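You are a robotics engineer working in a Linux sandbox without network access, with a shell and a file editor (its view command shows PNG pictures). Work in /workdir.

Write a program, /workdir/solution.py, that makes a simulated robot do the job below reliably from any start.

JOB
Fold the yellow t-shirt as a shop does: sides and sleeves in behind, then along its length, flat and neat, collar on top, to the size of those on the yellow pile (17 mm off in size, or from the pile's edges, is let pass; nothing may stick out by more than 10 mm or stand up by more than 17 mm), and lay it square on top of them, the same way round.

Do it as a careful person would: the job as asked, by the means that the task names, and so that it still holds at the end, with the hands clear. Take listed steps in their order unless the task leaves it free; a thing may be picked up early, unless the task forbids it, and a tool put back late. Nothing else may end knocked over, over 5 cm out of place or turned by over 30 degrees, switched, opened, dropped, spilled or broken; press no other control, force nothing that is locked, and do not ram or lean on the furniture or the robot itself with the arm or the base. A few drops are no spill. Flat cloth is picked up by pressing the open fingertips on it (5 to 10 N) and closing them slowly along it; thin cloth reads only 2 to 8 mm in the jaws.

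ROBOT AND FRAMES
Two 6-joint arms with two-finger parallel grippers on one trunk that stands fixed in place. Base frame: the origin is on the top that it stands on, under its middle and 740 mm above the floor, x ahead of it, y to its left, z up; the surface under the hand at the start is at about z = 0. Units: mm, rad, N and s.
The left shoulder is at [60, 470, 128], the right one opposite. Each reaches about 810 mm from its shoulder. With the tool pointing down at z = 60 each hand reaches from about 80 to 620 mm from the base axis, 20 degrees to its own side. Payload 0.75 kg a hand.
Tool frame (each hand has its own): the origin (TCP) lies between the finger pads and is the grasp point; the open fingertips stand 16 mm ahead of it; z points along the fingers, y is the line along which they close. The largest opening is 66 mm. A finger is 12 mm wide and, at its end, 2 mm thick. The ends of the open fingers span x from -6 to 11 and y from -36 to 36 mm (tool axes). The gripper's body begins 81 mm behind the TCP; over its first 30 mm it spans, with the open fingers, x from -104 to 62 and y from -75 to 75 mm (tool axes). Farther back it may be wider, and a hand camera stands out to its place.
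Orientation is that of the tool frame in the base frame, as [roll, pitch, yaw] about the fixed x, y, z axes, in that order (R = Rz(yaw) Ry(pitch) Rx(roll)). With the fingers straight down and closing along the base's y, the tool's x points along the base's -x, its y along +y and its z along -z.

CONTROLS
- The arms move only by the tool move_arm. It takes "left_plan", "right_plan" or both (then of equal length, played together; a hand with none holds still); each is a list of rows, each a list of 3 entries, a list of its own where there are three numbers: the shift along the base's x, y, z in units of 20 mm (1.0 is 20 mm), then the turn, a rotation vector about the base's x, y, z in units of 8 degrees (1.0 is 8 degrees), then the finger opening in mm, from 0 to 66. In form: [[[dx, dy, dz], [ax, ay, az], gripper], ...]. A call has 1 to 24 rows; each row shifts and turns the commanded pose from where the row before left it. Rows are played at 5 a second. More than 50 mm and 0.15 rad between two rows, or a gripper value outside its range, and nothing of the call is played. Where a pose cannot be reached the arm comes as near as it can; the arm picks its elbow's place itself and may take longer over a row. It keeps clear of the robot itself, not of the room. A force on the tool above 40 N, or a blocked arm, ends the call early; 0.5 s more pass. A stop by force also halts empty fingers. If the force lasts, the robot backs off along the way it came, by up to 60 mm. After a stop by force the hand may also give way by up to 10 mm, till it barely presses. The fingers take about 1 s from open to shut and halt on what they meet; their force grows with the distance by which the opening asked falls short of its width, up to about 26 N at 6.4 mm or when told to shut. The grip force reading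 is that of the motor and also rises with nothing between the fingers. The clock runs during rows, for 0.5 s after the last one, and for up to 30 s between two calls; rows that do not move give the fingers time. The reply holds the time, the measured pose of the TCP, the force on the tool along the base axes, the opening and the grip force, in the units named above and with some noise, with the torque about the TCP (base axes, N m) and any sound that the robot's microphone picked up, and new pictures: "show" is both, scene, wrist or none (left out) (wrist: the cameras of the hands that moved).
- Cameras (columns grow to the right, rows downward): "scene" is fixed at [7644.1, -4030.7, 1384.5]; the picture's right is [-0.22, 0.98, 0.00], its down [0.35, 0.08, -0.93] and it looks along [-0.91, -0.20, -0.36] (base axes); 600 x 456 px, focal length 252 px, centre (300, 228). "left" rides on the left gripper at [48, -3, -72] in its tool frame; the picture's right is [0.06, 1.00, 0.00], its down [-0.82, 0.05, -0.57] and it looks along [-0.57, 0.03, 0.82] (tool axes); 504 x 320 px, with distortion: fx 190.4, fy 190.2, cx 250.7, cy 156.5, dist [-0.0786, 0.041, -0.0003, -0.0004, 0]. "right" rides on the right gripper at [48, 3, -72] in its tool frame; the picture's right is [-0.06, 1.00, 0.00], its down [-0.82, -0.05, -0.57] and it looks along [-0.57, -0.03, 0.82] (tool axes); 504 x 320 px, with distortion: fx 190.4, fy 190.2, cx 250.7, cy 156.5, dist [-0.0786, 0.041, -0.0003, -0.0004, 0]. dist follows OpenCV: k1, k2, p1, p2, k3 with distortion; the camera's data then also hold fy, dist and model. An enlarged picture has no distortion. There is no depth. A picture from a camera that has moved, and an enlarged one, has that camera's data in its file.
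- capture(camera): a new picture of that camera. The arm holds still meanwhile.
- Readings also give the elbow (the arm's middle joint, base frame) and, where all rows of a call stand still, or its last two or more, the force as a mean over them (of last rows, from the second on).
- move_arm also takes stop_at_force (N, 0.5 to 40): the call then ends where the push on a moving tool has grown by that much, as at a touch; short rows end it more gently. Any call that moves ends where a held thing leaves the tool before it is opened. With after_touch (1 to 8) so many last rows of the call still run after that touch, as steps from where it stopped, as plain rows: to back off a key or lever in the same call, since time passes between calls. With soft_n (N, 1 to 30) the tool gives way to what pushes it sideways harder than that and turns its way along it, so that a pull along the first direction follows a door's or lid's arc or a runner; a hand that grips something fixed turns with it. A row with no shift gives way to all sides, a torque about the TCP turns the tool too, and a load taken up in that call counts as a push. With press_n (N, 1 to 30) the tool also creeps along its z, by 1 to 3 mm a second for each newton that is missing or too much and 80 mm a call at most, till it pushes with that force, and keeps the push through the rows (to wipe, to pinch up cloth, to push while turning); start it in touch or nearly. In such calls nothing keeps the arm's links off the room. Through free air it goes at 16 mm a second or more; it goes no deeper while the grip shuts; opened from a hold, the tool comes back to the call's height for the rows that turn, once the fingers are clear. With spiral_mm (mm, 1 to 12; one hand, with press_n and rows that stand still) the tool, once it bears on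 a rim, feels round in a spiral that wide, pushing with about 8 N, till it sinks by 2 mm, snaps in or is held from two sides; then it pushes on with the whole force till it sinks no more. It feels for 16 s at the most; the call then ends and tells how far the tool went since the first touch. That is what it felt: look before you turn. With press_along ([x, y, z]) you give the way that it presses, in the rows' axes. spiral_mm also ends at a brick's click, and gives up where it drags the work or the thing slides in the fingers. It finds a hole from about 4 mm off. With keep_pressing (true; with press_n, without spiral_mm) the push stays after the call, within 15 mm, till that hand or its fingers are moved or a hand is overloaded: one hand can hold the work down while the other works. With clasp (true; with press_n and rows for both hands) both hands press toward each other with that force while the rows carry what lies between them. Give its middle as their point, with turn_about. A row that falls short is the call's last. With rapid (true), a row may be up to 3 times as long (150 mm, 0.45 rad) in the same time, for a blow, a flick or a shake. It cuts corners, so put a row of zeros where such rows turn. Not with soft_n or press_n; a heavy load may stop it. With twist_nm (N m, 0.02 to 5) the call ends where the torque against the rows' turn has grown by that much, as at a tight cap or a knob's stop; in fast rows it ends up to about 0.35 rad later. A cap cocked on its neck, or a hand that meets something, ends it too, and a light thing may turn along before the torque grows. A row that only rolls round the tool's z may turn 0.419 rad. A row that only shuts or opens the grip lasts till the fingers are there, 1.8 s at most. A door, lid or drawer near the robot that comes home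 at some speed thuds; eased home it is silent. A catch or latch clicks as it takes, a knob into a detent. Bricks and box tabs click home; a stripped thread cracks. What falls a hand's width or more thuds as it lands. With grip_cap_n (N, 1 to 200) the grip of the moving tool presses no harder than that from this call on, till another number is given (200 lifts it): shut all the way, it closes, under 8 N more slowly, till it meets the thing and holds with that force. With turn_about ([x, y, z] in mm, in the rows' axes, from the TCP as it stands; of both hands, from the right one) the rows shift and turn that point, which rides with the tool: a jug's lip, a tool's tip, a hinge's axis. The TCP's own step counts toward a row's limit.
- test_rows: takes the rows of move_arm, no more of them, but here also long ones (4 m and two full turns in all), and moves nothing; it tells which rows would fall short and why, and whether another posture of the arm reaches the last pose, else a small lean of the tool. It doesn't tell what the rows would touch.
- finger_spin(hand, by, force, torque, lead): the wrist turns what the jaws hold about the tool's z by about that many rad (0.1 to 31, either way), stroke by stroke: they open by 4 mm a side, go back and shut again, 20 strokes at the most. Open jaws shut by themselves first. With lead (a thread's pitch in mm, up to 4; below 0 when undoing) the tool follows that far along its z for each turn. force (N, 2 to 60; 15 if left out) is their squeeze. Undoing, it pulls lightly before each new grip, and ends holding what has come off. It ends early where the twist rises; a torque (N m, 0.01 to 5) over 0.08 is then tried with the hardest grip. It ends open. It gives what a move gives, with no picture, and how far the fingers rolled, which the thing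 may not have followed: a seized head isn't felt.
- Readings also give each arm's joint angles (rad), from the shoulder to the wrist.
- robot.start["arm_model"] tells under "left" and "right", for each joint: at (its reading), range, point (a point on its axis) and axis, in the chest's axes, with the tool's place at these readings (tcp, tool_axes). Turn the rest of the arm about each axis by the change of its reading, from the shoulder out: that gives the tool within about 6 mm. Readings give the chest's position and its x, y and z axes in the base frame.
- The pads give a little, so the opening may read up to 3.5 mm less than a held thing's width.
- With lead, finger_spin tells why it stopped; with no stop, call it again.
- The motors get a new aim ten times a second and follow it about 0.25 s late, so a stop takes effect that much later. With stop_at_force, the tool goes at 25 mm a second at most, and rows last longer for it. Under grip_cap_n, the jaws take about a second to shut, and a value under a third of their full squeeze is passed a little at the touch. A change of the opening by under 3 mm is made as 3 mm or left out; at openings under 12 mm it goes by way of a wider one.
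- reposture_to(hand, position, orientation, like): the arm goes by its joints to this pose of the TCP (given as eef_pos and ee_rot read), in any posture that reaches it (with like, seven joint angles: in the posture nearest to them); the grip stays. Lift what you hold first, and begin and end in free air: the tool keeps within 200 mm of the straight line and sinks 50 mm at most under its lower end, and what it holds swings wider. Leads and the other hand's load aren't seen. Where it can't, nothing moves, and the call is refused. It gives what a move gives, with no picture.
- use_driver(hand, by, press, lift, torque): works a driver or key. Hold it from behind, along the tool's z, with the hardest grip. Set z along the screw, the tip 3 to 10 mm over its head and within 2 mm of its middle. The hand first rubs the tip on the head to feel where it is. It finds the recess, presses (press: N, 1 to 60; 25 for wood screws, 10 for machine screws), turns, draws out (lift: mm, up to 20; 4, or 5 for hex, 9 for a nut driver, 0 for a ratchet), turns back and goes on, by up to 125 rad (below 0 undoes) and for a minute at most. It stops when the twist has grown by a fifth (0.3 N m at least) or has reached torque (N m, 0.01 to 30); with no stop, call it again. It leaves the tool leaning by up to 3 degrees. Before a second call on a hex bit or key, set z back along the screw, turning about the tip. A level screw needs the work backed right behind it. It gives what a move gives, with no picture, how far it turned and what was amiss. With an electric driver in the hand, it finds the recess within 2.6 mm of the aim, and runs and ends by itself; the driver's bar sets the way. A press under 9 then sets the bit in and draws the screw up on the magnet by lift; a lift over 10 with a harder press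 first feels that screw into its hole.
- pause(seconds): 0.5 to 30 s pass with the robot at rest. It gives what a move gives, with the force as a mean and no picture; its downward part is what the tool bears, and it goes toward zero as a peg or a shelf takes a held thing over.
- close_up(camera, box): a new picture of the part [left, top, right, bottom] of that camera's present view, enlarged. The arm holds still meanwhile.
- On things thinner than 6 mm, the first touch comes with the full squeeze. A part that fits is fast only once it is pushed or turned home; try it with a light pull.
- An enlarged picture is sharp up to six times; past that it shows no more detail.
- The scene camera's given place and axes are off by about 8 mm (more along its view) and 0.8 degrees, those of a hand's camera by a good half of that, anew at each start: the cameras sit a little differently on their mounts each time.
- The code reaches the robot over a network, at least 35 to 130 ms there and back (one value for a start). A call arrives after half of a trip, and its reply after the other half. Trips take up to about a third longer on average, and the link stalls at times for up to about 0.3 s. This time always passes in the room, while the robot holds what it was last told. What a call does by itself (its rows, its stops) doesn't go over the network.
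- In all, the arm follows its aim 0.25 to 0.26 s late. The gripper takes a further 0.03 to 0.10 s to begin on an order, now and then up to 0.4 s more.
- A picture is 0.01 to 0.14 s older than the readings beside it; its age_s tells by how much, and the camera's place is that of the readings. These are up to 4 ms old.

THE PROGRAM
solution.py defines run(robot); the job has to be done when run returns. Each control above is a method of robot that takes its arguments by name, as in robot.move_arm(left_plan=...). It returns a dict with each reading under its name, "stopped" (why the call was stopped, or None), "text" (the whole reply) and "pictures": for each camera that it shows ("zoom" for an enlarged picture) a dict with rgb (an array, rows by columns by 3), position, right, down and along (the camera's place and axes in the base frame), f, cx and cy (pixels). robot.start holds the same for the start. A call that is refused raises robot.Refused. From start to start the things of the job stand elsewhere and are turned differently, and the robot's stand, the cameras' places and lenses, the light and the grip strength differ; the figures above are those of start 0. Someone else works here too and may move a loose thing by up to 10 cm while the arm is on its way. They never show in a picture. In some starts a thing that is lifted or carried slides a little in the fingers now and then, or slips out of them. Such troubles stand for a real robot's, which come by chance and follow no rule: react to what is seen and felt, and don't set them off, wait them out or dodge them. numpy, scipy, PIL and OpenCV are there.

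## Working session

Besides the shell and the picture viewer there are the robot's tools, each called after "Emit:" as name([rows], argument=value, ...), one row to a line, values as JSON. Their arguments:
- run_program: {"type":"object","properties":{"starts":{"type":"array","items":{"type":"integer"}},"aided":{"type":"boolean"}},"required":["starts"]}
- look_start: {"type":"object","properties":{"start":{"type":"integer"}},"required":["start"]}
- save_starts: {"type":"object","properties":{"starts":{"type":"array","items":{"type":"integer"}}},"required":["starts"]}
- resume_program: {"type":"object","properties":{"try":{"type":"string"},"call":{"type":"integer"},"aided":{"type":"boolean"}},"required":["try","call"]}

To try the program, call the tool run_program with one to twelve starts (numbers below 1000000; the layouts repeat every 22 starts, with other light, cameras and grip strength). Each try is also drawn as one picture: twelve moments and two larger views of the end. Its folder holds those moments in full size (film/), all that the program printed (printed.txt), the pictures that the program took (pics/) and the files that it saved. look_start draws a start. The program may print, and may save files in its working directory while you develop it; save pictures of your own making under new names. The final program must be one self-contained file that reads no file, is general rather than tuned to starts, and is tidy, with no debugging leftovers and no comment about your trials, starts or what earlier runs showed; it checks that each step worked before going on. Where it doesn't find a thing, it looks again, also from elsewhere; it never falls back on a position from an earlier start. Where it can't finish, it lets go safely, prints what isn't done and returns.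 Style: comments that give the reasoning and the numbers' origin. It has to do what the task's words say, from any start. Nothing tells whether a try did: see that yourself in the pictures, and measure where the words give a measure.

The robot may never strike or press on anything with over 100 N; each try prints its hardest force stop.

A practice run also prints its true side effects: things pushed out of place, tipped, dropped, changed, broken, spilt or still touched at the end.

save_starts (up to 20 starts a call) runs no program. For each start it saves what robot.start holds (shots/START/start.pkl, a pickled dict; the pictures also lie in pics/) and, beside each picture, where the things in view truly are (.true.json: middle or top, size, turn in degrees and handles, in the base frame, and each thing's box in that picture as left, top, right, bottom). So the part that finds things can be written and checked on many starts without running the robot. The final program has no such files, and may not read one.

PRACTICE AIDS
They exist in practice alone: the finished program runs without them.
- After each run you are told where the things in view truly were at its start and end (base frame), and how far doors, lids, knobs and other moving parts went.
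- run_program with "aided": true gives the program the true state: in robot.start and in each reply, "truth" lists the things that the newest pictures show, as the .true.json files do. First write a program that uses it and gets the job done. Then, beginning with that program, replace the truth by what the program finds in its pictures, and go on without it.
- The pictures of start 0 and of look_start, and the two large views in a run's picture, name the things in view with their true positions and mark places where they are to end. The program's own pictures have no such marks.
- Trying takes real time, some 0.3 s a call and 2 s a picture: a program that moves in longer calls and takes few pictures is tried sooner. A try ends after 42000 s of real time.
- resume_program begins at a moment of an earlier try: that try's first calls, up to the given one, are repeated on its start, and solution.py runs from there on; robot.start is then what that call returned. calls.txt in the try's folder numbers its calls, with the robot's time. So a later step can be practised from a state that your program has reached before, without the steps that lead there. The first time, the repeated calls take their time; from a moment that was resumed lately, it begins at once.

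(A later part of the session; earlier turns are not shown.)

```bash
cd /workdir/dev && cat p1_core.py
```

```text
import itertools
import math
import re

import cv2
import numpy as np
from scipy import ndimage, optimize
from scipy.spatial.transform import Rotation

# ---------------------------------------------------------------------------
# Kinematics.  Lengths and joint ranges are those of robot.start["arm_model"]:
# an upper arm of 300 mm with a 60 mm crank, a forearm of 300 mm and 200 mm
# from the spherical wrist to the TCP.
# ---------------------------------------------------------------------------
HANDS = ("left", "right")
SHOULDER = {"left": np.array([60., 470., 128.]), "right": np.array([60., -470., 128.])}
UPPER, CRANK, FORE, HAND = 300., 60., 300., 200.
# The joint ranges less a margin; the elbow is also kept from stretching out
# and the wrist from its straight, singular place.
Q_MIN = np.array([-2.98, -1.75, 0.50, -2.9, 0.22, -2.95])
Q_MAX = np.array([2.98, 1.16, 3.00, 2.9, 2.12, 2.95])
WRIST_REACH = 590.   # from the shoulder, with the elbow still bent by 25 degrees
STIFFNESS = np.array([450e3] * 3 + [100e3] * 3)     # N mm for each rad
TIP = 16.        # the fingertips stand this far ahead of the TCP
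OPEN = 66.
# The outline of the gripper's body where it begins, in the tool's axes.
SHELL = np.array([(x, y, -81.) for x in (-104, -20, 62) for y in (-75, 0, 75)])
# The robot's pole as balls (x, y, z, radius), as the hand cameras show it: a foot, and a tube that leans back by 20 degrees.
POLE = np.array([(0, 0, 20, 56), (0, 0, 70, 50)] + [(26 - 0.364 * z, 0, z, 23) for z in range(120, 860, 20)])
FOOT = 130.      # test_rows shows that the robot keeps each hand this far from the middle of its arm's foot
DRAWN_IN = np.array([-0.55, 1.45, 0., 2.0, 0.])    # all joints but the waist: hand near, high and pointing down
UP = np.array([0., 0., 1.])
rad = math.radians


class Trouble(Exception):
    """A step could not be done; the message tells which."""


def rot_y(a):
    c, s = math.cos(a), math.sin(a)
    return np.array([[c, 0, s], [0, 1, 0], [-s, 0, c]])


def rot_z(a):
    c, s = math.cos(a), math.sin(a)
    return np.array([[c, -s, 0], [s, c, 0], [0, 0, 1]])


def rot(vector):
    return cv2.Rodrigues(np.asarray(vector, float))[0]


def rot_vector(matrix):
    return Rotation.from_matrix(matrix).as_rotvec()


def unit(v):
    v = np.asarray(v, float)
    return v / (np.linalg.norm(v) + 1e-12)


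def wrap(a):
    return (a + math.pi) % (2 * math.pi) - math.pi


def heading(v):
    return math.atan2(v[1], v[0])


def towards(a):
    return np.array([math.cos(a), math.sin(a)])


def at(xy, z):
    return np.array([xy[0], xy[1], z], float)


def bearing(hand, p):
    """The direction from a hand's shoulder to a point."""
    return heading(np.asarray(p)[:2] - SHOULDER[hand][:2])


def tool(yaw, lean=(0., 0.)):
    """Fingers down and closing across `yaw`; then their tips are swung the way of `lean`, by its length."""
    return rot([lean[1], -lean[0], 0.]) @ rot_z(yaw) @ np.diag([-1., 1., -1.])


def make_spot(xy, z, yaw, lean=(0., 0.)):
    """A spot is a place for the fingertips together with the tool's yaw and lean."""
    return np.array([xy[0], xy[1], z, yaw, lean[0], lean[1]], float)


def shifted(spot, xy=(0., 0.), z=0.):
    return spot + [xy[0], xy[1], z, 0, 0, 0]


def forward(hand, q):
    """TCP, tool axes, elbow and wrist at the six joint angles q."""
    r = rot_z(q[0]) @ rot_y(q[1])
    elbow = SHOULDER[hand] + r @ [CRANK, 0, UPPER]
    r = r @ rot_y(q[2])
    wrist = elbow + FORE * r[:, 2]
    r = r @ rot_z(q[3]) @ rot_y(q[4]) @ rot_z(q[5])
    return wrist + HAND * r[:, 2], r, elbow, wrist


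def inverse(hand, p, r):
    """The elbow-up joint angles for a pose; out of reach, the elbow comes out straight."""
    w = np.asarray(p, float) - HAND * r[:, 2] - SHOULDER[hand]
    upper, crank = math.hypot(UPPER, CRANK), math.atan2(CRANK, UPPER)
    c = min(1., max(-1., (w @ w - upper ** 2 - FORE ** 2) / (2 * upper * FORE)))
    bend = math.acos(c)
    q0 = heading(w)
    q1 = math.atan2(math.hypot(w[0], w[1]), w[2]) - math.atan2(FORE * math.sin(bend), upper + FORE * c) - crank
    m = (rot_z(q0) @ rot_y(q1 + bend + crank)).T @ r
    return np.array([q0, q1, bend + crank, math.atan2(m[1, 2], m[0, 2]),
                     math.acos(min(1., max(-1., m[2, 2]))), math.atan2(m[2, 1], -m[2, 0])])


def reachable(hand, p, r):
    q = inverse(hand, p, r)
    return bool(np.all(q > Q_MIN) and np.all(q < Q_MAX))


def posture(hand, spot):
    """Joint angles for a spot.  Where the reach asks for it, the fingers lean farther from the shoulder."""
    tip, lean, away = spot[:3], spot[4:], towards(bearing(hand, spot))
    for _ in range(25):
        r = tool(spot[3], lean)
        q = inverse(hand, tip - TIP * r[:, 2], r)
        stretch = np.linalg.norm(tip - (HAND + TIP) * r[:, 2] - SHOULDER[hand])
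        lack = max((stretch - WRIST_REACH) / (HAND + TIP), q[4] - Q_MAX[4] + 0.01)
        if lack < 0.002 or lean @ away > rad(100):
            break
        lean = lean + 1.2 * lack * away
    return q


def angle_between(r0, r1):
    return math.acos(max(-1., min(1., (np.trace(r1 @ r0.T) - 1) / 2)))


def lag(q):
    """How far each joint trails its command, and how far it sags under it.

    Measured on slow moves: the friction band is some tenths of a degree, and at the shoulder
    both it and the sag grow with the arm's overhang.
    """
    upper, fore = math.sin(q[1] + math.atan2(CRANK, UPPER)), math.sin(q[1] + q[2])
    load = upper + 0.6 * fore + 0.13 * math.sin(q[1] + q[2] + q[4])
    return (np.radians([0.2, 0.45 + 0.5 * abs(load), 0.52, 0.2, 0.27, 0.2]),
            np.radians([0, 1.1 * load - 0.64, 0.33, 0, 0, 0]))


def fingertips(hand, q):
    p, r = forward(hand, q)[:2]
    return p + TIP * r[:, 2]


def give(hand, q):
    """How the fingertips yield to a push, as a matrix in mm for each newton, from the joints' measured stiffness."""
    tip = fingertips(hand, q)
    levers = np.array([fingertips(hand, q + step) - tip for step in np.eye(6) / 1000]) * 1000
    return levers.T / STIFFNESS @ levers


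def body(hand, q):
    """The arm as balls (x, y, z, radius): links of about 40 mm, and the gripper's wide body."""
    p, r, elbow, wrist = forward(hand, q)
    balls = [(*(elbow + (wrist - elbow) * t), 42) for t in (0, .25, .5, .75, 1)]
    return np.array(balls + [(*(p + r @ c), size) for c, size in (
        ((0, 0, -150), 55), ((0, 40, -100), 45), ((0, -40, -100), 45), ((-70, 0, -105), 42),
        ((45, 0, -85), 28), ((0, 0, -50), 38), ((0, 0, -5), 25))])


def pole_gap(hand, q, side=0):
    """Room between an arm and the pole, or its own foot; given a side (the sign of x), it may pass only there."""
    balls = body(hand, q)
    apart = balls[:, None, :3] - POLE[:, :3]
    apart[..., 0] *= apart[..., 0] * side >= 0
    return min((np.linalg.norm(apart, axis=2) - balls[:, 3:] - POLE[:, 3]).min(),
               (np.linalg.norm(balls[:, :3] - at(SHOULDER[hand], 0), axis=1) - balls[:, 3]).min() - FOOT)


def arm_gap(joints):
    """Room between the two arms."""
    a, b = (body(hand, joints[hand]) for hand in HANDS)
    return (np.linalg.norm(a[:, None, :3] - b[:, :3], axis=2) - a[:, 3:] - b[:, 3]).min()


def other(hand):
    return HANDS[hand == "left"]


# ---------------------------------------------------------------------------
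# The two arms.  Poses given to and got from this class are true ones: the
# joint offsets found by calibrate() are taken into account both ways.
# ---------------------------------------------------------------------------
class Arms:
    def __init__(self, robot):
        self.robot = robot
        self.reading = robot.start
        self.offset = {h: np.zeros(6) for h in HANDS}     # true minus read joint angles
        self.mount = {h: np.zeros(6) for h in HANDS}      # the camera's turn and shift on its mount
        self.aim = {h: self.read_pose(h) for h in HANDS}  # the commanded pose, as it is read
        self.goal = {h: self.read_joints(h) for h in HANDS}   # where the joints are meant to be, as read
        self.way = {h: np.zeros(6) for h in HANDS}        # the side of its friction band that each joint is on
        self.grip = {h: OPEN for h in HANDS}
        self.skyline = lambda points: np.zeros(len(points))   # heights to keep above, once the table is known
        self.side = 0                                     # the side of the pole on which the work lies
        self.floor = {h: 1. for h in HANDS}               # the height at which each hand has felt the table
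        self.spot = {}                                    # the last spot that each hand was sent to
        self.gain = {h: np.ones(3, np.float32) for h in HANDS}    # takes out each camera's colour cast

    def read_pose(self, hand):
        return (np.array(self.reading[hand + "_eef_pos"], float),
                Rotation.from_euler("xyz", self.reading[hand + "_ee_rot"]).as_matrix())

    def read_joints(self, hand):
        """Joint angles from the tool's pose, which is read finer than they are."""
        q = inverse(hand, *self.read_pose(hand))
        if q[2] < Q_MIN[2] - 0.1:     # near the stretch the pose tells little about the elbow
            q = np.delete(self.reading[hand + "_joint angles"], 2)
            q = q * ([-1, 1, 1, -1, 1, -1] if hand == "left" else 1)
        return q

    def joints(self, hand):
        return self.goal[hand] + self.offset[hand]

    def tip(self, hand):
        """Where the fingertips are measured to be."""
        return fingertips(hand, self.read_joints(hand) + self.offset[hand]) - self.floor[hand] * UP

    def width(self, hand):
        return self.reading[hand + "_width"]

    def call(self, control, **arguments):
        reply = getattr(self.robot, control)(**arguments)
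        if "left_eef_pos" in reply:
            self.reading = reply
        TRACE(self, control, arguments, reply)  # DEV
        return reply

    def rows(self, hand, path, openings):
        """The rows for true joint angles, each led by the friction that the joints will meet."""
        here, rows = self.read_joints(hand), []
        for q, opening in zip(path, openings):
            q = self.goal[hand] = q - self.offset[hand]
            moving = np.abs(q - here) > rad(0.12)
            self.way[hand] = np.where(moving, np.sign(q - here), self.way[hand])
            here = np.where(moving, q, here)
            band, sag = lag(q)
            (p0, r0), (p, r) = self.aim[hand], forward(hand, q + self.way[hand] * band - sag)[:2]
            if opening > 0 and opening != self.grip[hand] and np.linalg.norm(p - p0) < 1.2:
                # A row that only moves the fingers would wait for them, for seconds if they are hindered.
                p = p0 + [0, 0, 1.2 if p0[2] < p[2] else -1.2]
            rows.append([((p - p0) / 20).round(5).tolist(), (rot_vector(r @ r0.T) / rad(8)).round(5).tolist(),
                         float(opening)])
            self.aim[hand], self.grip[hand] = (p, r), float(opening)
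        return rows

    def play(self, paths, grips=None, learn=0., again=2, **options):
        """Runs lists of true joint angles, one a row.  Returns False if the arms were stopped short.

        What is left of the error afterwards is put down, by the share `learn`, to the command being
        elsewhere than thought; so `learn` must be 0 where the hand is meant to press on something.
        """
        count = max(len(p) for p in paths.values())
        grips = {h: np.broadcast_to((grips or {}).get(h, self.grip[h]), count) for h in paths}
        rows, parts = {}, np.ones(count)
        for hand, path in paths.items():
            q = np.array([self.joints(hand), *path])
            rows[hand] = self.rows(hand, path, grips[hand])
            # A row is cut up if it is too long, or if it raises a stretched arm so fast that this reads as a push.
            parts = np.max([parts, -np.diff(q[:, 1]) / np.where(q[:-1, 2] < 1, 0.12, 0.5),
                            [max(np.linalg.norm(r[0]) / 7.2, np.linalg.norm(r[1]) / 3.1) for r in rows[hand]]], axis=0)
        rows = {h: [[[x / n for x in shift], [x / n for x in turn], opening]
                    for (shift, turn, opening), n in zip(plan, map(math.ceil, parts)) for _ in range(n)]
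                for h, plan in rows.items()}
        for first in range(0, int(np.ceil(parts).sum()), 24):
            plans = {h: plan[first:first + 24] for h, plan in rows.items()}
            rapid = any(np.linalg.norm(row[0]) > 2.48 or np.linalg.norm(row[1]) > 1.06   # a plain row's limits
                        for plan in plans.values() for row in plan)
            reply = self.call("move_arm", **{h + "_plan": plans[h] for h in plans}, **options,
                              **({"rapid": True} if rapid else {}))
            if reply["stopped"] or any("out of reach" in key for key in reply):
                for hand in paths:
                    self.aim[hand], self.goal[hand] = self.read_pose(hand), self.read_joints(hand)
                why = reply["stopped"] or ""
                # High in the air it is the joints' friction that has read as a push; and one layer may
                # slip from the jaws while the others stay.  Neither is a reason to give up.
                harmless = ("force" in why and all(self.intrusion(h, self.joints(h), 100) == 0 for h in paths)
                            or "left the tool" in why and holding(self, paths))
                row = re.search(r"row (\d+)", why)
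                if not (harmless and again and row):
                    return False
                done = min(np.searchsorted(np.cumsum(np.ceil(parts)), first + int(row[1])), count - 1)
                return self.play({h: p[done:] for h, p in paths.items()}, {h: g[done:] for h, g in grips.items()},
                                 learn, again - 1, **options)
        for hand in paths:
            (p, r), (p1, r1) = forward(hand, self.goal[hand])[:2], self.read_pose(hand)
            self.aim[hand] = (self.aim[hand][0] + learn * np.clip(p1 - p, -15, 15),
                              rot(learn * rot_vector(r1 @ r.T)) @ self.aim[hand][1])
        return True

    def clear(self, goals, starts=None):
        """Whether a swing to these joint angles keeps off the pole, the other arm and what lies on the table."""
        starts = starts or {h: self.joints(h) for h in HANDS}
        ends = {**starts, **goals}
        # The way may be as tight as its ends are, but no tighter.
        floor = {h: min(forward(h, starts[h])[0][2], forward(h, ends[h])[0][2], 190) - 12 for h in goals}
        pole = {h: min(pole_gap(h, starts[h]), pole_gap(h, ends[h]), 30) - 4 for h in goals}
        apart = max(min(arm_gap(starts), arm_gap(ends), 70) - 4, 10)
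        for t in np.linspace(0, 1, 16)[1:]:
            joints = {h: starts[h] + t * (ends[h] - starts[h]) for h in HANDS}
            if arm_gap(joints) < apart or any(pole_gap(h, joints[h]) < pole[h] or self.intrusion(h, joints[h]) > 25
                                              or forward(h, joints[h])[0][2] < floor[h] for h in goals):
< truncated lines 319-354 >
...t(h, drawn[h]) + drawn[h]) / 3 + dice.normal(0, 0.3, 6), Q_MIN, Q_MAX)
                    for h in free}

        routes = itertools.chain(
            [[goals]], [[{h: goals[h]}, goals] for h in goals], [[{h: drawn[h]}, goals] for h in free],
            [[drawn, goals], [drawn, turned, goals]], ([detour(here), goals] for _ in range(150)))
        for route in routes:
            stands = list(itertools.accumulate(route, lambda a, b: {**a, **b}, initial=here))
            if all(self.clear(leg, stand) for leg, stand in zip(route, stands)):
                for leg in route[:-1]:
                    self.swing(leg)
                return self.swing(goals, **options)
        NOTE("NO CLEAR ROUTE", here, goals)  # DEV
        raise Trouble("the arms have no clear way")

    def view(self, hand, box=None):
        if box is None:
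            return View(self, hand, self.call("capture", camera=hand)["pictures"][hand])
        return View(self, hand, self.call("close_up", camera=hand, box=[int(b) for b in box])["pictures"]["zoom"])


class Move:
    """Straight ways for the fingertips of one or both hands, strung together and then played at once."""

    def __init__(self, arms, hands):
        self.arms = arms
        self.paths, self.grips = {h: [] for h in hands}, {h: [] for h in hands}

    def to(self, spots=None, step=36., grip=None, rows=1):
        """Adds rows of at most `step` mm, over which the opening changes evenly to `grip`."""
        starts, ends = {h: self.arms.spot[h] for h in self.paths}, {}
        for hand, start in starts.items():
            end = ends[hand] = np.array((spots or {}).get(hand, start))
            end[3] = start[3] + wrap(end[3] - start[3])
            turn = angle_between(*(forward(hand, posture(hand, s))[1] for s in (start, end)))
            rows = max(rows, math.ceil(np.linalg.norm(end[:3] - start[:3]) / step), math.ceil(turn / step * 300))
        for hand, start in starts.items():
            opening = (self.grips[hand] or [self.arms.grip[hand]])[-1]
            self.paths[hand] += [posture(hand, shifted(s, z=self.arms.floor[hand]))
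                                 for s in np.linspace(start, ends[hand], rows + 1)[1:]]
            wanted = grip[hand] if isinstance(grip, dict) else opening if grip is None else grip
            self.grips[hand] += list(np.linspace(opening, wanted, rows + 1)[1:])
            self.arms.spot[hand] = ends[hand]
        return self

    def play(self, **options):
        arms = self.arms
        CHECK(arms, self.paths)  # DEV
        if arms.play(self.paths, self.grips, **options):
            return True
        for hand in self.paths:
            # Stopped on the way: go on from where the hand is.
            r = forward(hand, arms.joints(hand))[1]
            lean = unit(r[:2, 2]) * math.acos(max(-1., min(1., -r[2, 2])))
            tip = arms.tip(hand)
            arms.spot[hand] = make_spot(tip, tip[2], heading((tool(0, lean).T @ r)[:2, 0] * [1, -1]), lean)
        return False


class View:
    """A hand camera's picture, with the joint angles that it was taken at."""

    def __init__(self, arms, hand, picture):
        self.hand, self.rgb = hand, np.asarray(picture["rgb"])
        self.offset, self.mount = arms.offset[hand], arms.mount[hand]    # shared: calibrate() fills them in
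        self.joints = arms.read_joints(hand)
        self.fellow = arms.joints(other(hand))
        self.gain, self.unhidden, self.layers = arms.gain[hand], None, None
        self.k = np.array([[picture["f"], 0, picture["cx"] - .5],
                           [0, picture.get("fy", picture["f"]), picture["cy"] - .5], [0, 0, 1]])
        self.dist = np.array(picture.get("dist", np.zeros(5)), float)
        p, r = arms.read_pose(hand)
        axes = Rotation.from_matrix(np.array([picture[a] for a in ("right", "down", "along")]).T).as_matrix()
        self.seat = r.T @ (np.array(picture["position"]) - p), r.T @ axes

    def camera(self, errors=None):
        """The camera's true place and axes."""
        offset, mount = (self.offset, self.mount) if errors is None else (errors[:6], errors[6:])
        p, r = forward(self.hand, self.joints + offset)[:2]
        return p + r @ (self.seat[0] + 1000 * mount[3:]), r @ rot(mount[:3]) @ self.seat[1]

    def rays(self, pixels):
        """Unit rays in the camera's axes."""
        n = cv2.undistortPointsIter(np.asarray(pixels, float).reshape(-1, 1, 2), self.k, self.dist,
                                    None, None, (3, 20, 1e-6))[:, 0]
        n = np.c_[n, np.ones(len(n))]
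        return n / np.linalg.norm(n, axis=1, keepdims=True)

    def project(self, points):
        """Pixels of points in the base frame; those behind the camera land outside the picture."""
        c, r = self.camera()
        v = (np.asarray(points, np.float32) - c.astype(np.float32)) @ r.astype(np.float32)
        n = v[..., :2] / np.maximum(v[..., 2:], 1e-3)
        r2 = np.minimum((n * n).sum(-1, keepdims=True), 9)
        n = n * (1 + self.dist[0] * r2 + self.dist[1] * r2 * r2)
        return np.clip(n * np.diag(self.k)[:2] + self.k[:2, 2], -99, 999).astype(np.float32)

    def free(self):
        """The pixels that the hand's own open fingers don't hide."""
        columns, rows = np.meshgrid(np.arange(0, self.rgb.shape[1], 4) + 1.5, np.arange(0, self.rgb.shape[0], 4) + 1.5)
        d = self.rays(np.c_[columns.ravel(), rows.ravel()]) @ (rot(self.mount[:3]) @ self.seat[1]).T
        eye = self.seat[0] + 1000 * self.mount[3:]
        # Each finger is a wedge: where a ray crosses the planes |y| = const of the finger,
        # it must pass ahead of the tip or beside the finger's flank, which widens backwards.
        hidden = np.zeros(len(d), bool)
        for y in (28, 33, 38, 46, 56, 68):
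            t = (np.sign(d[:, 1]) * y - eye[1]) / np.where(np.abs(d[:, 1]) < 1e-6, 1e-6, d[:, 1])
            x, z = eye[0] + t * d[:, 0], eye[2] + t * d[:, 2]
            back = TIP - z
            hidden |= (back > max(-8, 2.2 * (y - 42))) & (x < 14 + 0.16 * back)
        hidden = cv2.resize(hidden.reshape(rows.shape).astype(np.uint8), None, fx=4, fy=4, interpolation=cv2.INTER_NEAREST)
        return hidden[:self.rgb.shape[0], :self.rgb.shape[1]] == 0

    def blot(self, mask, points):
        """Clears the part of a mask that a convex body covers."""
        c, r = self.camera()
        v = (points - c) @ r
        ahead = v[:, 2] > 0.35 * np.linalg.norm(v, axis=1)
        if ahead.sum() > 2:
            v = v[ahead, :2] / v[ahead, 2:]
            r2 = (v * v).sum(1, keepdims=True)
            pixels = v * (1 + self.dist[0] * r2 + self.dist[1] * r2 * r2) * np.diag(self.k)[:2] + self.k[:2, 2]
            cv2.fillConvexPoly(mask, cv2.convexHull(pixels.round().astype(np.int32)), 0)

    def usable(self, bodies=()):
        """A weight for each pixel: 0 where the robot or one of the convex bodies is in the way, 1 well clear."""
        if self.unhidden is None:
            self.unhidden = self.free().astype(np.uint8)
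            ball = np.array([unit(d) for d in itertools.product((-1, 0, 1), repeat=3)])
            for *centre, radius in [*body(other(self.hand), self.fellow), *POLE]:
                self.blot(self.unhidden, centre + ball * (radius + 12))
        mask = self.unhidden.copy()
        for points in bodies:
            self.blot(mask, points)
        mask = cv2.copyMakeBorder(mask, 1, 1, 1, 1, cv2.BORDER_CONSTANT)
        return np.minimum(cv2.distanceTransform(mask, cv2.DIST_L2, 3)[1:-1, 1:-1] / 12, 1)


# ---------------------------------------------------------------------------
# Calibration.  The readings come from the motors, and each joint truly stands
# up to a few degrees from its reading.  These offsets and the cameras' seats
# are found by a bundle adjustment over pictures of the room.
# ---------------------------------------------------------------------------
def find_tracks(views):
    """Lists of (view, unit ray) for room features that several views show."""
    sift = cv2.SIFT_create(nfeatures=1500, contrastThreshold=0.01)
    rays, codes = [], []
    for view in views:
        grey = cv2.resize(cv2.cvtColor(view.rgb, cv2.COLOR_RGB2GRAY), None, fx=2, fy=2, interpolation=cv2.INTER_CUBIC)
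        points, code = sift.detectAndCompute(grey, cv2.resize(view.free().astype(np.uint8), None, fx=2, fy=2))
        if len(points) < 2:
            points, code = [cv2.KeyPoint(0, 0, 1)] * 2, np.ones((2, 128), np.float32)
        # Back to the small picture's pixels; SIFT's own doubling adds a quarter of a large one.
        rays.append(view.rays(np.array([p.pt for p in points]) / 2 - 0.375))
        codes.append(np.sqrt(code / (code.sum(1, keepdims=True) + 1e-6)))
    cameras = [view.camera() for view in views]
    parent = {}

    def root(key):
        while parent.setdefault(key, key) != key:
            key = parent[key]
        return key

    for i, (ci, ri) in enumerate(cameras):
        for j, (cj, rj) in enumerate(cameras[:i]):
            # The uncalibrated poses are good to some 8 degrees, which already rules out most pairings.
            gap = np.abs((rays[i] @ ri.T) @ np.cross(unit(ci - cj), rays[j] @ rj.T).T)
            cost = np.where(gap < 0.15, 2 - 2 * codes[i] @ codes[j].T, 2)
            best = cost.argmin(1)
            two = np.partition(cost, 1, axis=1)
            a = np.flatnonzero((two[:, 0] < 0.6 * two[:, 1]) & (two[:, 0] < 0.3))
            if len(a) < 12:
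                continue
            b = best[a]
            _, good = cv2.findEssentialMat(rays[i][a, :2] / rays[i][a, 2:], rays[j][b, :2] / rays[j][b, 2:],
                                           np.eye(3), cv2.RANSAC, 0.99, 0.004)
            if good is not None and good.sum() >= 10:
                for x, y in zip(a[good[:, 0] > 0], b[good[:, 0] > 0]):
                    parent[root((i, x))] = root((j, y))
    groups = {}
    for key in list(parent):
        groups.setdefault(root(key), []).append(key)
    return [[(i, rays[i][x]) for i, x in group] for group in groups.values()
            if len({i for i, _ in group}) == len(group) >= 3]


def calibrate(arms, views):
    """Sets the arms' offsets.  Returns how many sightings agree with them, for each hand."""
    tracks = find_tracks(views)
    if len(tracks) < 30:
        return dict.fromkeys(HANDS, 0)
    seen_by = np.array([i for t in tracks for i, _ in t])
    seen = np.array([ray for t in tracks for _, ray in t])
    point = np.repeat(np.arange(len(tracks)), [len(t) for t in tracks])
    side = np.array([HANDS.index(v.hand) for v in views])[seen_by]
    # A point is a direction from its first view and an inverse distance, so far walls do no harm.
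    first = [views[t[0][0]].camera() for t in tracks]
    anchor = np.array([c for c, _ in first])
    ahead = np.array([r @ t[0][1] for (_, r), t in zip(first, tracks)])
    across = np.cross(ahead, [.3, .2, .9])
    across /= np.linalg.norm(across, axis=1, keepdims=True)
    third = np.cross(ahead, across)

    def place(errors):
        cameras = [v.camera(errors[HANDS.index(v.hand)]) for v in views]
        return np.array([c for c, _ in cameras])[seen_by], np.array([r for _, r in cameras])[seen_by]

    def misses(cameras, points):
        d = (ahead + points[:, :1] * across + points[:, 1:2] * third)[point]
        d = np.einsum("nji,nj->ni", cameras[1], d + points[point, 2:] * (anchor[point] - cameras[0]) / 1000)
        return (d / np.linalg.norm(d, axis=1, keepdims=True) - seen) * views[0].k[0, 0]

    # Expected sizes (rad, m): joints near the hand are off the most; the mount by 0.5 degrees and 4 mm.
    spread = np.r_[np.radians([1.2, .4, .4, 2.5, 2.5, 2.5]), [rad(.4)] * 3, [.004] * 3]
    prior = np.tile((0.5 / spread) ** 2, 2)
    errors, points = np.zeros((2, 12)), np.tile([0, 0, .7], (len(tracks), 1))
    for sweep in range(26):
        cameras = place(errors)
        miss = misses(cameras, points)
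        size = np.linalg.norm(miss, axis=1)
        weight = 1 / (1 + (size / max(.4, 20 * .75 ** sweep)) ** 2)
        by_arm = np.zeros((len(miss), 3, 24))
        for k, e in enumerate(np.eye(12) * 1e-6):
            by_arm[np.arange(len(miss)), :, 12 * side + k] = (misses(place(errors + e), points) - miss) / 1e-6
        by_point = np.stack([(misses(cameras, points + e) - miss) / 1e-6 for e in np.eye(3) * 1e-6], 2)
        weighed = (by_point * weight[:, None, None]).transpose(0, 2, 1)
        starts = np.flatnonzero(np.diff(point, prepend=-1))
        own = np.linalg.inv(np.add.reduceat(weighed @ by_point, starts) + .3 * np.eye(3))
        mixed = np.add.reduceat(weighed @ by_arm, starts)
        pull = np.add.reduceat(weighed @ miss[:, :, None], starts)
        flat = by_arm.reshape(-1, 24)
        flat_weighed = flat * np.repeat(weight, 3)[:, None]
        normal = flat_weighed.T @ flat - mixed.reshape(-1, 24).T @ (own @ mixed).reshape(-1, 24) + np.diag(prior)
        slope = flat_weighed.T @ miss.ravel() - mixed.reshape(-1, 24).T @ (own @ pull).ravel() + prior * errors.ravel()
        change = -np.linalg.solve(normal, slope) * (sweep > 1)
        errors += change.reshape(2, 12)
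        points -= (own @ (pull + mixed @ change[:, None]))[:, :, 0]
        points[:, 2] = np.clip(points[:, 2], .02, 15)
    for k, hand in enumerate(HANDS):
        arms.offset[hand][:], arms.mount[hand][:] = errors[k, :6], errors[k, 6:]
    NOTE("cal", np.degrees(errors[:, :9]).round(2), (errors[:, 9:] * 1000).round(1), "sd", np.degrees(.3 * np.sqrt(np.diag(np.linalg.inv(normal)))).reshape(2, 12)[:, :6].round(2), "n", len(size), np.median(size))  # DEV
    return {hand: int(((size < 1) & (side == k)).sum()) for k, hand in enumerate(HANDS)}


# The survey, for the left hand (the right one's is its mirror image): TCP, heading and lean of the
# fingers, and the turn about them, in degrees.  In the first five the hand is near the middle, so both
# cameras get to see the same things from the same place, which ties the two waists together.
SURVEY = [((330, 60, 330), 0, 50, 0), ((340, 10, 300), -25, 35, 20), ((360, 40, 260), 25, 35, -15),
          ((320, 60, 250), 0, 15, 0), ((400, 60, 360), 0, 70, 0), ((370, 200, 340), -10, 55, 35),
          ((360, 340, 330), -20, 62, -30), ((300, 380, 400), -50, 45, 0), ((230, 330, 260), -70, 48, -35),
          ((250, 320, 230), -45, 25, 45), ((340, 330, 230), -5, 45, 0), ((350, 190, 300), -30, 45, -25)]


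def survey(arms):
    """Takes both hands through the survey, half a round apart, and returns their pictures."""
    views = []
    for k in range(len(SURVEY)):
        goals = {}
        for hand, sign, shift in (("left", 1, 6), ("right", -1, 11)):
            p, yaw, lean, spin = SURVEY[(k + shift) % len(SURVEY)]
            goals[hand] = inverse(hand, np.multiply(p, [1, sign, 1]),
                                  tool(sign * rad(yaw), rad(lean) * towards(sign * rad(yaw))) @ rot_z(sign * rad(spin)))
        arms.swing(goals, rest=2)
        views += [arms.view(hand) for hand in HANDS]
    return views
```

```bash
cd /workdir/dev && sed -n 316,358p p1_core.py; cat p2_see.py p3_shape.py
```

```text
            joints = {h: starts[h] + t * (ends[h] - starts[h]) for h in HANDS}
            if arm_gap(joints) < apart or any(pole_gap(h, joints[h]) < pole[h] or self.intrusion(h, joints[h]) > 25
                                              or forward(h, joints[h])[0][2] < floor[h] for h in goals):
                return False
        return True

    def intrusion(self, hand, q, headroom=0.):
        """How deep the gripper's body, the wrist or the forearm would dip into what stands about.

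        If headroom is asked for, the fingertips count too.
        """
        p, r, elbow, wrist = forward(hand, q)
        points = np.vstack([p + SHELL @ r.T, wrist - 50 * UP, (wrist + elbow) / 2 - 50 * UP]
                           + ([p + TIP * r[:, 2]] if headroom else []))
        return max(0., (self.skyline(points) + headroom - points[:, 2]).max())

    def swing(self, goals, rest=0, **options):
        """Goes to true joint angles along a straight line in joint space, in rapid rows of even length."""
        curves = {h: np.linspace(self.joints(h), q, 24) for h, q in goals.items()}
        spans = []
        for hand, curve in curves.items():
            poses = [forward(hand, q)[:2] for q in curve]
            spans.append([max(np.linalg.norm(b[0] - a[0]) / 100, angle_between(a[1], b[1]) / 0.33)
                          for a, b in zip(poses, poses[1:])])
        done = np.r_[0, np.cumsum(np.max(spans, axis=0) + 1e-9)]
        marks = np.r_[np.linspace(0, done[-1], math.ceil(done[-1]) + 1)[1:], [done[-1]] * rest]
        return self.play({h: np.stack([np.interp(marks, done, joint) for joint in c.T], 1)
                          for h, c in curves.items()}, **options)

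    def travel(self, goals, **options):
        """A swing, if need be by way of other postures; drawn in, an arm can turn freely about its waist."""
        here = {h: self.joints(h) for h in HANDS}
        free = [h for h in HANDS if h in goals or self.grip[h] > 0]     # a hand that holds cloth stays put
        drawn = {h: np.r_[here[h][0], DRAWN_IN] for h in free}
        turned = {h: np.r_[goals.get(h, here[h])[0], DRAWN_IN] for h in free}
        dice = np.random.default_rng(0)

        def detour(start):
            return {h: np.clip((start[h] + goals.get(h, drawn[h]) + drawn[h]) / 3 + dice.normal(0, 0.3, 6), Q_MIN, Q_MAX)
                    for h in free}

        routes = itertools.chain(
            [[goals]], [[{h: goals[h]}, goals] for h in goals], [[{h: drawn[h]}, goals] for h in free],


# ---------------------------------------------------------------------------
# Seeing the table.  Hand pictures are laid onto a level plane, which gives a
# plan view in millimetres.
# ---------------------------------------------------------------------------
class Plan:
    """A grid over part of the table: rows run along x, columns along y."""

    def __init__(self, centre, half, cell):
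        self.cell = cell
        self.origin = np.asarray(centre[:2], float) - half
        self.shape = tuple((2 * np.broadcast_to(half, 2) / cell).astype(int) + 1)
        self.xy = self.origin + cell * np.stack(np.mgrid[:self.shape[0], :self.shape[1]], -1)

    def read(self, image, points):
        """An image's values at points given in millimetres."""
        index = (np.asarray(points)[..., :2] - self.origin) / self.cell
        return ndimage.map_coordinates(image, np.moveaxis(index, -1, 0), order=1, mode="nearest")

    def depth(self, mask):
        """The distance from a mask's edge in millimetres, positive inside."""
        inner, outer = (cv2.distanceTransform(m.astype(np.uint8), cv2.DIST_L2, 5) for m in (mask, ~mask))
        return np.clip(np.where(mask, inner - .5, .5 - outer), -1e4, 1e4) * self.cell

    def opened(self, mask, radius):
        """The mask without its parts that are too narrow for a disc."""
        return self.depth(self.depth(mask) > radius) > -radius

    def closed(self, mask, radius):
        return ~self.opened(~mask, radius)

    def lay(self, view, z, hidden=()):
        """A view's colours on the plane at height z, and how well each cell is seen."""
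        points = np.dstack([self.xy, np.broadcast_to(z, self.shape)])
        pixels = view.project(points)
        colour = cv2.remap(view.rgb, pixels, None, cv2.INTER_CUBIC).astype(np.float32) * view.gain
        ray = view.camera()[0] - points
        far = np.linalg.norm(ray, axis=2)
        sharp = np.minimum(view.k[0, 0] / far * self.cell, 1)
        return colour, cv2.remap(view.usable(hidden), pixels, None, cv2.INTER_LINEAR) * (ray[..., 2] / far) ** 2 * sharp

    def mosaic(self, views, z, hidden=()):
        total, weight = np.zeros(self.shape + (3,)), np.zeros(self.shape)
        for view in views:
            colour, w = self.lay(view, z, hidden)
            w = w.astype(float) ** 8      # nearly a choice of the best view, but without seams
            total += colour * w[..., None]
            weight += w
        return (total / np.maximum(weight, 1e-30)[..., None]).astype(np.float32), weight > 1e-14

    def carve(self, views, z):
        """The cells at height z that are cloth in every view that shows them, and how surely each is printed on."""
        points = np.dstack([self.xy, np.broadcast_to(z, self.shape)])
        solid, ink, count = np.ones(self.shape, bool), np.zeros(self.shape), np.zeros(self.shape)
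        for view in views:
            pixels, ray = view.project(points), view.camera()[0] - points
            seen = cv2.remap(view.usable(), pixels, None, cv2.INTER_LINEAR) > 0.3
            seen &= ray[..., 2] > 0.7 * np.linalg.norm(ray, axis=2)
            layers = cv2.remap(cloth_in(view), pixels, None, cv2.INTER_LINEAR)
            solid &= ~seen | (layers[..., 0] > 0.5)
            ink += seen * layers[..., 1]
            count += seen
        solid = ndimage.binary_fill_holes(solid & (count > 0))
        return solid, solid * ink / np.maximum(count, 1)


def balance(views):
    """Sets each camera's gains so that the table top, the lightest wide grey in sight, reads 200 in each colour."""
    spots = np.stack(np.mgrid[-420:421:12, -420:421:12, 0:1], -1).reshape(-1, 3)
    for hand in HANDS:
        own, colours = [view for view in views if view.hand == hand], []
        for view in own:
            pixels = view.project(spots)[None]
            seen = cv2.remap(view.usable(), pixels, None, cv2.INTER_NEAREST) > 0.9
            colours.append(cv2.remap(view.rgb, pixels, None, cv2.INTER_LINEAR)[seen])
        colours = np.vstack(colours).astype(float)
        colours = colours[colours.min(1) > 0.68 * colours.max(1)]
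        bright = colours.sum(1)
        own[0].gain[:] = 200 / np.median(colours[bright > 0.85 * np.percentile(bright, 92)], axis=0)


def tint(colour):
    """How far a colour lacks blue (0 for grey), and its hue from 0 for red to 1 for pure yellow."""
    r, g, b = np.moveaxis(colour, -1, 0)
    return 1 - 2 * b / np.maximum(r + g, 1), (g - b) / np.maximum(r - b, 1)


def yellow(colour):
    """Shirt cloth has a strength of 0.45 to 0.7 at a hue of 0.75; bare wood about 0.35 at a hue of 0.6."""
    strength, hue = tint(colour)
    return (strength > 0.31 + 2.2 * np.maximum(0.74 - hue, 0)) & (hue < 1.05) & (colour[..., 0] > 25)


def lettered(colour):
    """The dull violet of the print's lettering."""
    r, g, b = np.moveaxis(colour, -1, 0)
    return (b > 1.04 * g) & (r > 1.02 * g) & (b > 0.85 * r) & (g > 40) & (g < 175)


def cloth_in(view):
    """Two layers over a picture: 1 where it shows shirt cloth, and 1 where that cloth is printed on."""
    if view.layers is None:
        colour = cv2.GaussianBlur(view.rgb * view.gain, (0, 0), 0.7)
        plain, disc = yellow(colour), np.ones((3, 3), bool)
        plain = ndimage.binary_propagation(ndimage.binary_opening(plain, disc), mask=plain)
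        cloth = ndimage.binary_fill_holes(ndimage.binary_closing(np.pad(plain, 1, "edge"), disc))[1:-1, 1:-1]
        view.layers = np.dstack([cloth, cloth & ~plain & (colour.max(2) > 60)]).astype(np.float32)
    return view.layers


class Lookouts:
    """Safe poses from which the hand cameras look down on the table."""

    def __init__(self, arms):
        self.arms, self.poses = arms, {}
        for hand, sign in zip(HANDS, (1, -1)):
            found = []
            for height, out, swing, (yaw, lean) in itertools.product(
                    (260, 330, 410, 490), range(130, 620, 60), range(-165, 20, 12),
                    # With the hand turned round, the camera gets farthest out and still looks straight down.
                    [*itertools.product((-70, -35, 0, 35, 70), (-12, 0, 14)), (-140, -22), (140, -22)]):
                eye = at(SHOULDER[hand][:2] + out * towards(sign * rad(swing)), height)
                r = tool(sign * rad(swing + yaw), rad(lean) * towards(sign * rad(swing + yaw)))
                p = eye - r @ [48, 0, -72]      # where the camera rides on the hand
                if sign * p[1] > 20 and (height > 300 or out > 450) and reachable(hand, p, r):
                    q = inverse(hand, p, r)
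                    if pole_gap(hand, q) > 40:
                        found.append((q, eye, r))
            self.poses[hand] = [np.array(x) for x in zip(*found)]

    def quality(self, hand, spots):
        """How well each pose shows each spot: best from straight above and near."""
        _, eye, r = self.poses[hand]
        ray = (spots[None] - eye[:, None]).astype(np.float32)
        v = ray @ r.astype(np.float32)
        # Clear of the fingers and inside the picture: from 2 degrees short of the fingers' direction
        # to 23 beyond it, and 42 degrees to each side.
        inside = (-v[..., 0] > -0.035 * v[..., 2]) & (-v[..., 0] < 0.42 * v[..., 2]) & (np.abs(v[..., 1]) < 0.9 * v[..., 2])
        far = np.linalg.norm(ray, axis=2)
        return inside * (0.3 + 0.7 * (ray[..., 2] / far) ** 4) * np.minimum(480 / far, 1)

    def scan(self, spots, z=0., hands=HANDS, enough=0.8, rounds=4, zoom=2):
        """Pictures that together show all the spots, chosen one after another for what they add."""
        arms = self.arms
        spots = np.c_[np.asarray(spots)[:, :2], np.full(len(spots), z)]
        qualities = {h: np.minimum(self.quality(h, spots), enough) for h in hands}
        have, views = np.zeros(len(spots)), []
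        for _ in range(rounds):
            goals = {}
            for hand in sorted(hands, key=lambda h: -np.maximum(qualities[h] - have, 0).mean(1).max()):
                joints = self.poses[hand][0]
                gain = np.maximum(qualities[hand] - have, 0).mean(1)
                worth = gain / (1 + 0.08 * np.abs(joints - arms.joints(hand)).max(1))
                safe = (k for k in np.argsort(-worth)[:400] if gain[k] > 0.006 and arms.intrusion(hand, joints[k], 40) == 0)
                for k in itertools.islice(safe, 40):
                    if arms.clear({**goals, hand: joints[k]}):
                        goals[hand] = joints[k]
                        have = np.maximum(have, qualities[hand][k])
                        break
            if not goals:
                break
            arms.swing(goals, rest=1, grips=dict.fromkeys(goals, OPEN))
            for hand in goals:
                views += shoot(arms, hand, zoom)
        return views


def shoot(arms, hand, zoom=2):
    """A picture, and enlarged ones of those parts of its free half that show cloth."""
    view = arms.view(hand)
    views = [view]
    cloth = yellow(view.rgb * view.gain) & view.free()
    cloth[170:] = False
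    cloth = cv2.morphologyEx(cloth.astype(np.uint8), cv2.MORPH_OPEN, np.ones((3, 3), np.uint8)) > 0
    height, width = np.array(cloth.shape) // max(zoom, 1)
    while zoom > 1 and cloth.sum() > 150 and len(views) < 7:
        rows, columns = np.nonzero(cloth)
        left = int(np.clip(columns.min() - 12, 0, cloth.shape[1] - width))
        top = int(np.clip(rows[columns < left + width].min() - 12, 0, cloth.shape[0] - height))
        views.append(arms.view(hand, (left, top, left + width, top + height)))
        cloth[top:top + height - 12, left:left + width - (12 if left + width < cloth.shape[1] else 0)] = False
    return views


# ---------------------------------------------------------------------------
# The shirt's outline.  In the shirt's own frame u runs from the collar's two
# tips towards the hem and v across, from the middle line.
# ---------------------------------------------------------------------------
LENGTH, WIDTH = 430., 300.      # of the spread shirt's body, measured in plan views
# Half of the yoke's outline as (u, v): the back of the neck, the collar's tip and the sloping shoulder.
HALF_YOKE = np.array([(12.5, 0), (12.3, 8), (11.6, 16), (10.3, 24), (8.3, 32), (5.6, 40), (2.8, 47), (1.5, 52),
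                      (5, 57), (9, 63), (13, 71), (17, 79), (21, 87), (26, 97), (31, 108)])
YOKE = np.vstack([HALF_YOKE, HALF_YOKE[1:] * [1, -1]])
HALF_SHIRT = np.array([(2, 52), (25, 100), (48, 150), (95, 222), (170, 185), (255, 150), (345, 150), (LENGTH, 150)])
STATIONS = np.arange(35., LENGTH - 10, 10)    # the u at which the sides are measured


class Frame:
    """A place and a heading on the table."""

    def __init__(self, origin, angle):
        self.origin, self.angle = np.asarray(origin, float), float(angle)
        self.axes = np.array([towards(angle), towards(angle + math.pi / 2)])

    def world(self, uv):
        return self.origin + np.asarray(uv, float) @ self.axes

    def local(self, xy):
        return (np.asarray(xy)[..., :2] - self.origin) @ self.axes.T

    def area(self, u, v, count=(11, 9)):
        """A grid of points over the rectangle with these ranges."""
        return self.world(list(itertools.product(np.linspace(*u, count[0]), np.linspace(*v, count[1]))))

    def shirt_spots(self, half=160., sleeves=True):
        """Points over a shirt that lies in this frame."""
        return np.vstack([self.area((-10, 440), (-half, half))] + [self.area((40, 190), (-225, 225), (8, 2))] * sleeves)


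def fit(misses, start):
    """The figures, all in about millimetres, that make the misses least; a few wide ones count for little."""
    steps = np.eye(len(start)) / 2
    return optimize.least_squares(misses, start, lambda x: np.array([misses(x + e) - misses(x - e) for e in steps]).T,
                                  loss="cauchy", f_scale=1.5, max_nfev=20).x


class Shape:
    """A patch of cloth in a plan view."""

    def __init__(self, plan, colour, mask):
        self.plan, self.colour, self.mask = plan, colour, mask
        self.depth = cv2.GaussianBlur(plan.depth(mask), (0, 0), 0.8)
        self.points = plan.xy[mask]
        self.area = len(self.points) * plan.cell ** 2
        outline = max(cv2.findContours(mask.astype(np.uint8), cv2.RETR_EXTERNAL, cv2.CHAIN_APPROX_NONE)[0], key=len)
        self.outline = plan.origin + plan.cell * outline[:, 0, ::-1]
        self.centre = self.points.mean(0)

    def inside(self, points):
        return self.plan.read(self.depth, points)

    def inward(self, point, radius=30):
        """The direction in which the cloth lies, seen from a point of its edge."""
        return unit(self.points[np.linalg.norm(self.points - point, axis=1) < radius].mean(0) - point)

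    def printed(self):
        """The points that show the print."""
        return self.plan.xy[self.plan.opened((self.depth > 3) & ~yellow(self.colour) & (self.colour.max(2) > 70), 2.5)]

    def fit_yoke(self, span=115, body=150):
        """The frame that puts the yoke's outline on this one, and the mean miss in millimetres.

        The yoke is compared out to `span` on each side, and cloth has to follow it as far as `body`.
        """
        yoke = YOKE[np.abs(YOKE[:, 1]) < span]
        chest = np.mgrid[45:body + 1:35, -60:61:40].reshape(2, -1).T

        def misses(pose):
            frame = Frame(pose[:2], pose[2] / 100)
            return np.r_[self.inside(frame.world(yoke)), np.minimum(self.inside(frame.world(chest)), 0) / 2]

        def cost(pose):
            return np.minimum(np.abs(misses(pose)), 8).sum() / len(yoke)

        # Any point of the outline may be the back of the neck; the chord across it gives the heading.
        points = self.outline[::2]
        reach = int(22 / self.plan.cell)
        chords = np.roll(points, reach, 0) - np.roll(points, -reach, 0)
        angles = np.arctan2(chords[:, 0], -chords[:, 1])
        ahead = np.c_[np.cos(angles), np.sin(angles)]
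        flip = self.inside(points + 25 * ahead) < self.inside(points - 25 * ahead)
        angles, ahead[flip] = angles + math.pi * flip, -ahead[flip]
        starts = sorted(np.c_[points - HALF_YOKE[0, 0] * ahead, 100 * angles], key=cost)[:6]
        best = min((fit(misses, start) for start in starts), key=cost)
        return Frame(best[:2], wrap(best[2] / 100)), cost(best)


def cloth_patches(plan, views, z, hidden=()):
    """The patches of shirt cloth in a plan view at height z, the largest first."""
    colour, seen = plan.mosaic(views, z, hidden)
    colour = cv2.GaussianBlur(colour, (0, 0), 0.6)
    mask = plan.opened(yellow(colour) & seen, 3)
    # The print is not yellow: add its strokes, and fill what is enclosed.
    lettering = (plan.depth(mask) > -9) & seen & lettered(colour)
    mask = ndimage.binary_fill_holes(plan.closed(mask | lettering, 3))
    labels, count = ndimage.label(mask)
    sizes = np.bincount(labels.ravel(), minlength=count + 1)[1:] * plan.cell ** 2
    return [Shape(plan, colour, labels == k + 1) for k in np.argsort(-sizes) if sizes[k] > 8000]


def reaches(shape, frame, stations=STATIONS):
    """How far the cloth reaches out from the middle line at each station, for v > 0 and for v < 0."""
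    u, v = frame.local(shape.outline).T
    near = np.abs(u - stations[:, None]) < 6
    return np.array([np.where(near, sign * v, 0).max(1) for sign in (1, -1)])


def ends(shape, frame, v, width=6):
    """The u at which the cloth begins and ends, at v from the middle line."""
    local = frame.local(shape.points)
    u = local[np.abs(local[:, 1] - v) < width, 0]
    return np.percentile(u, [0.5, 99.5])


def sides_of(frame):
    """The sign of v on each hand's side of the shirt."""
    left = 1 if frame.axes[1][1] > 0 else -1
    return {"left": left, "right": -left}
```

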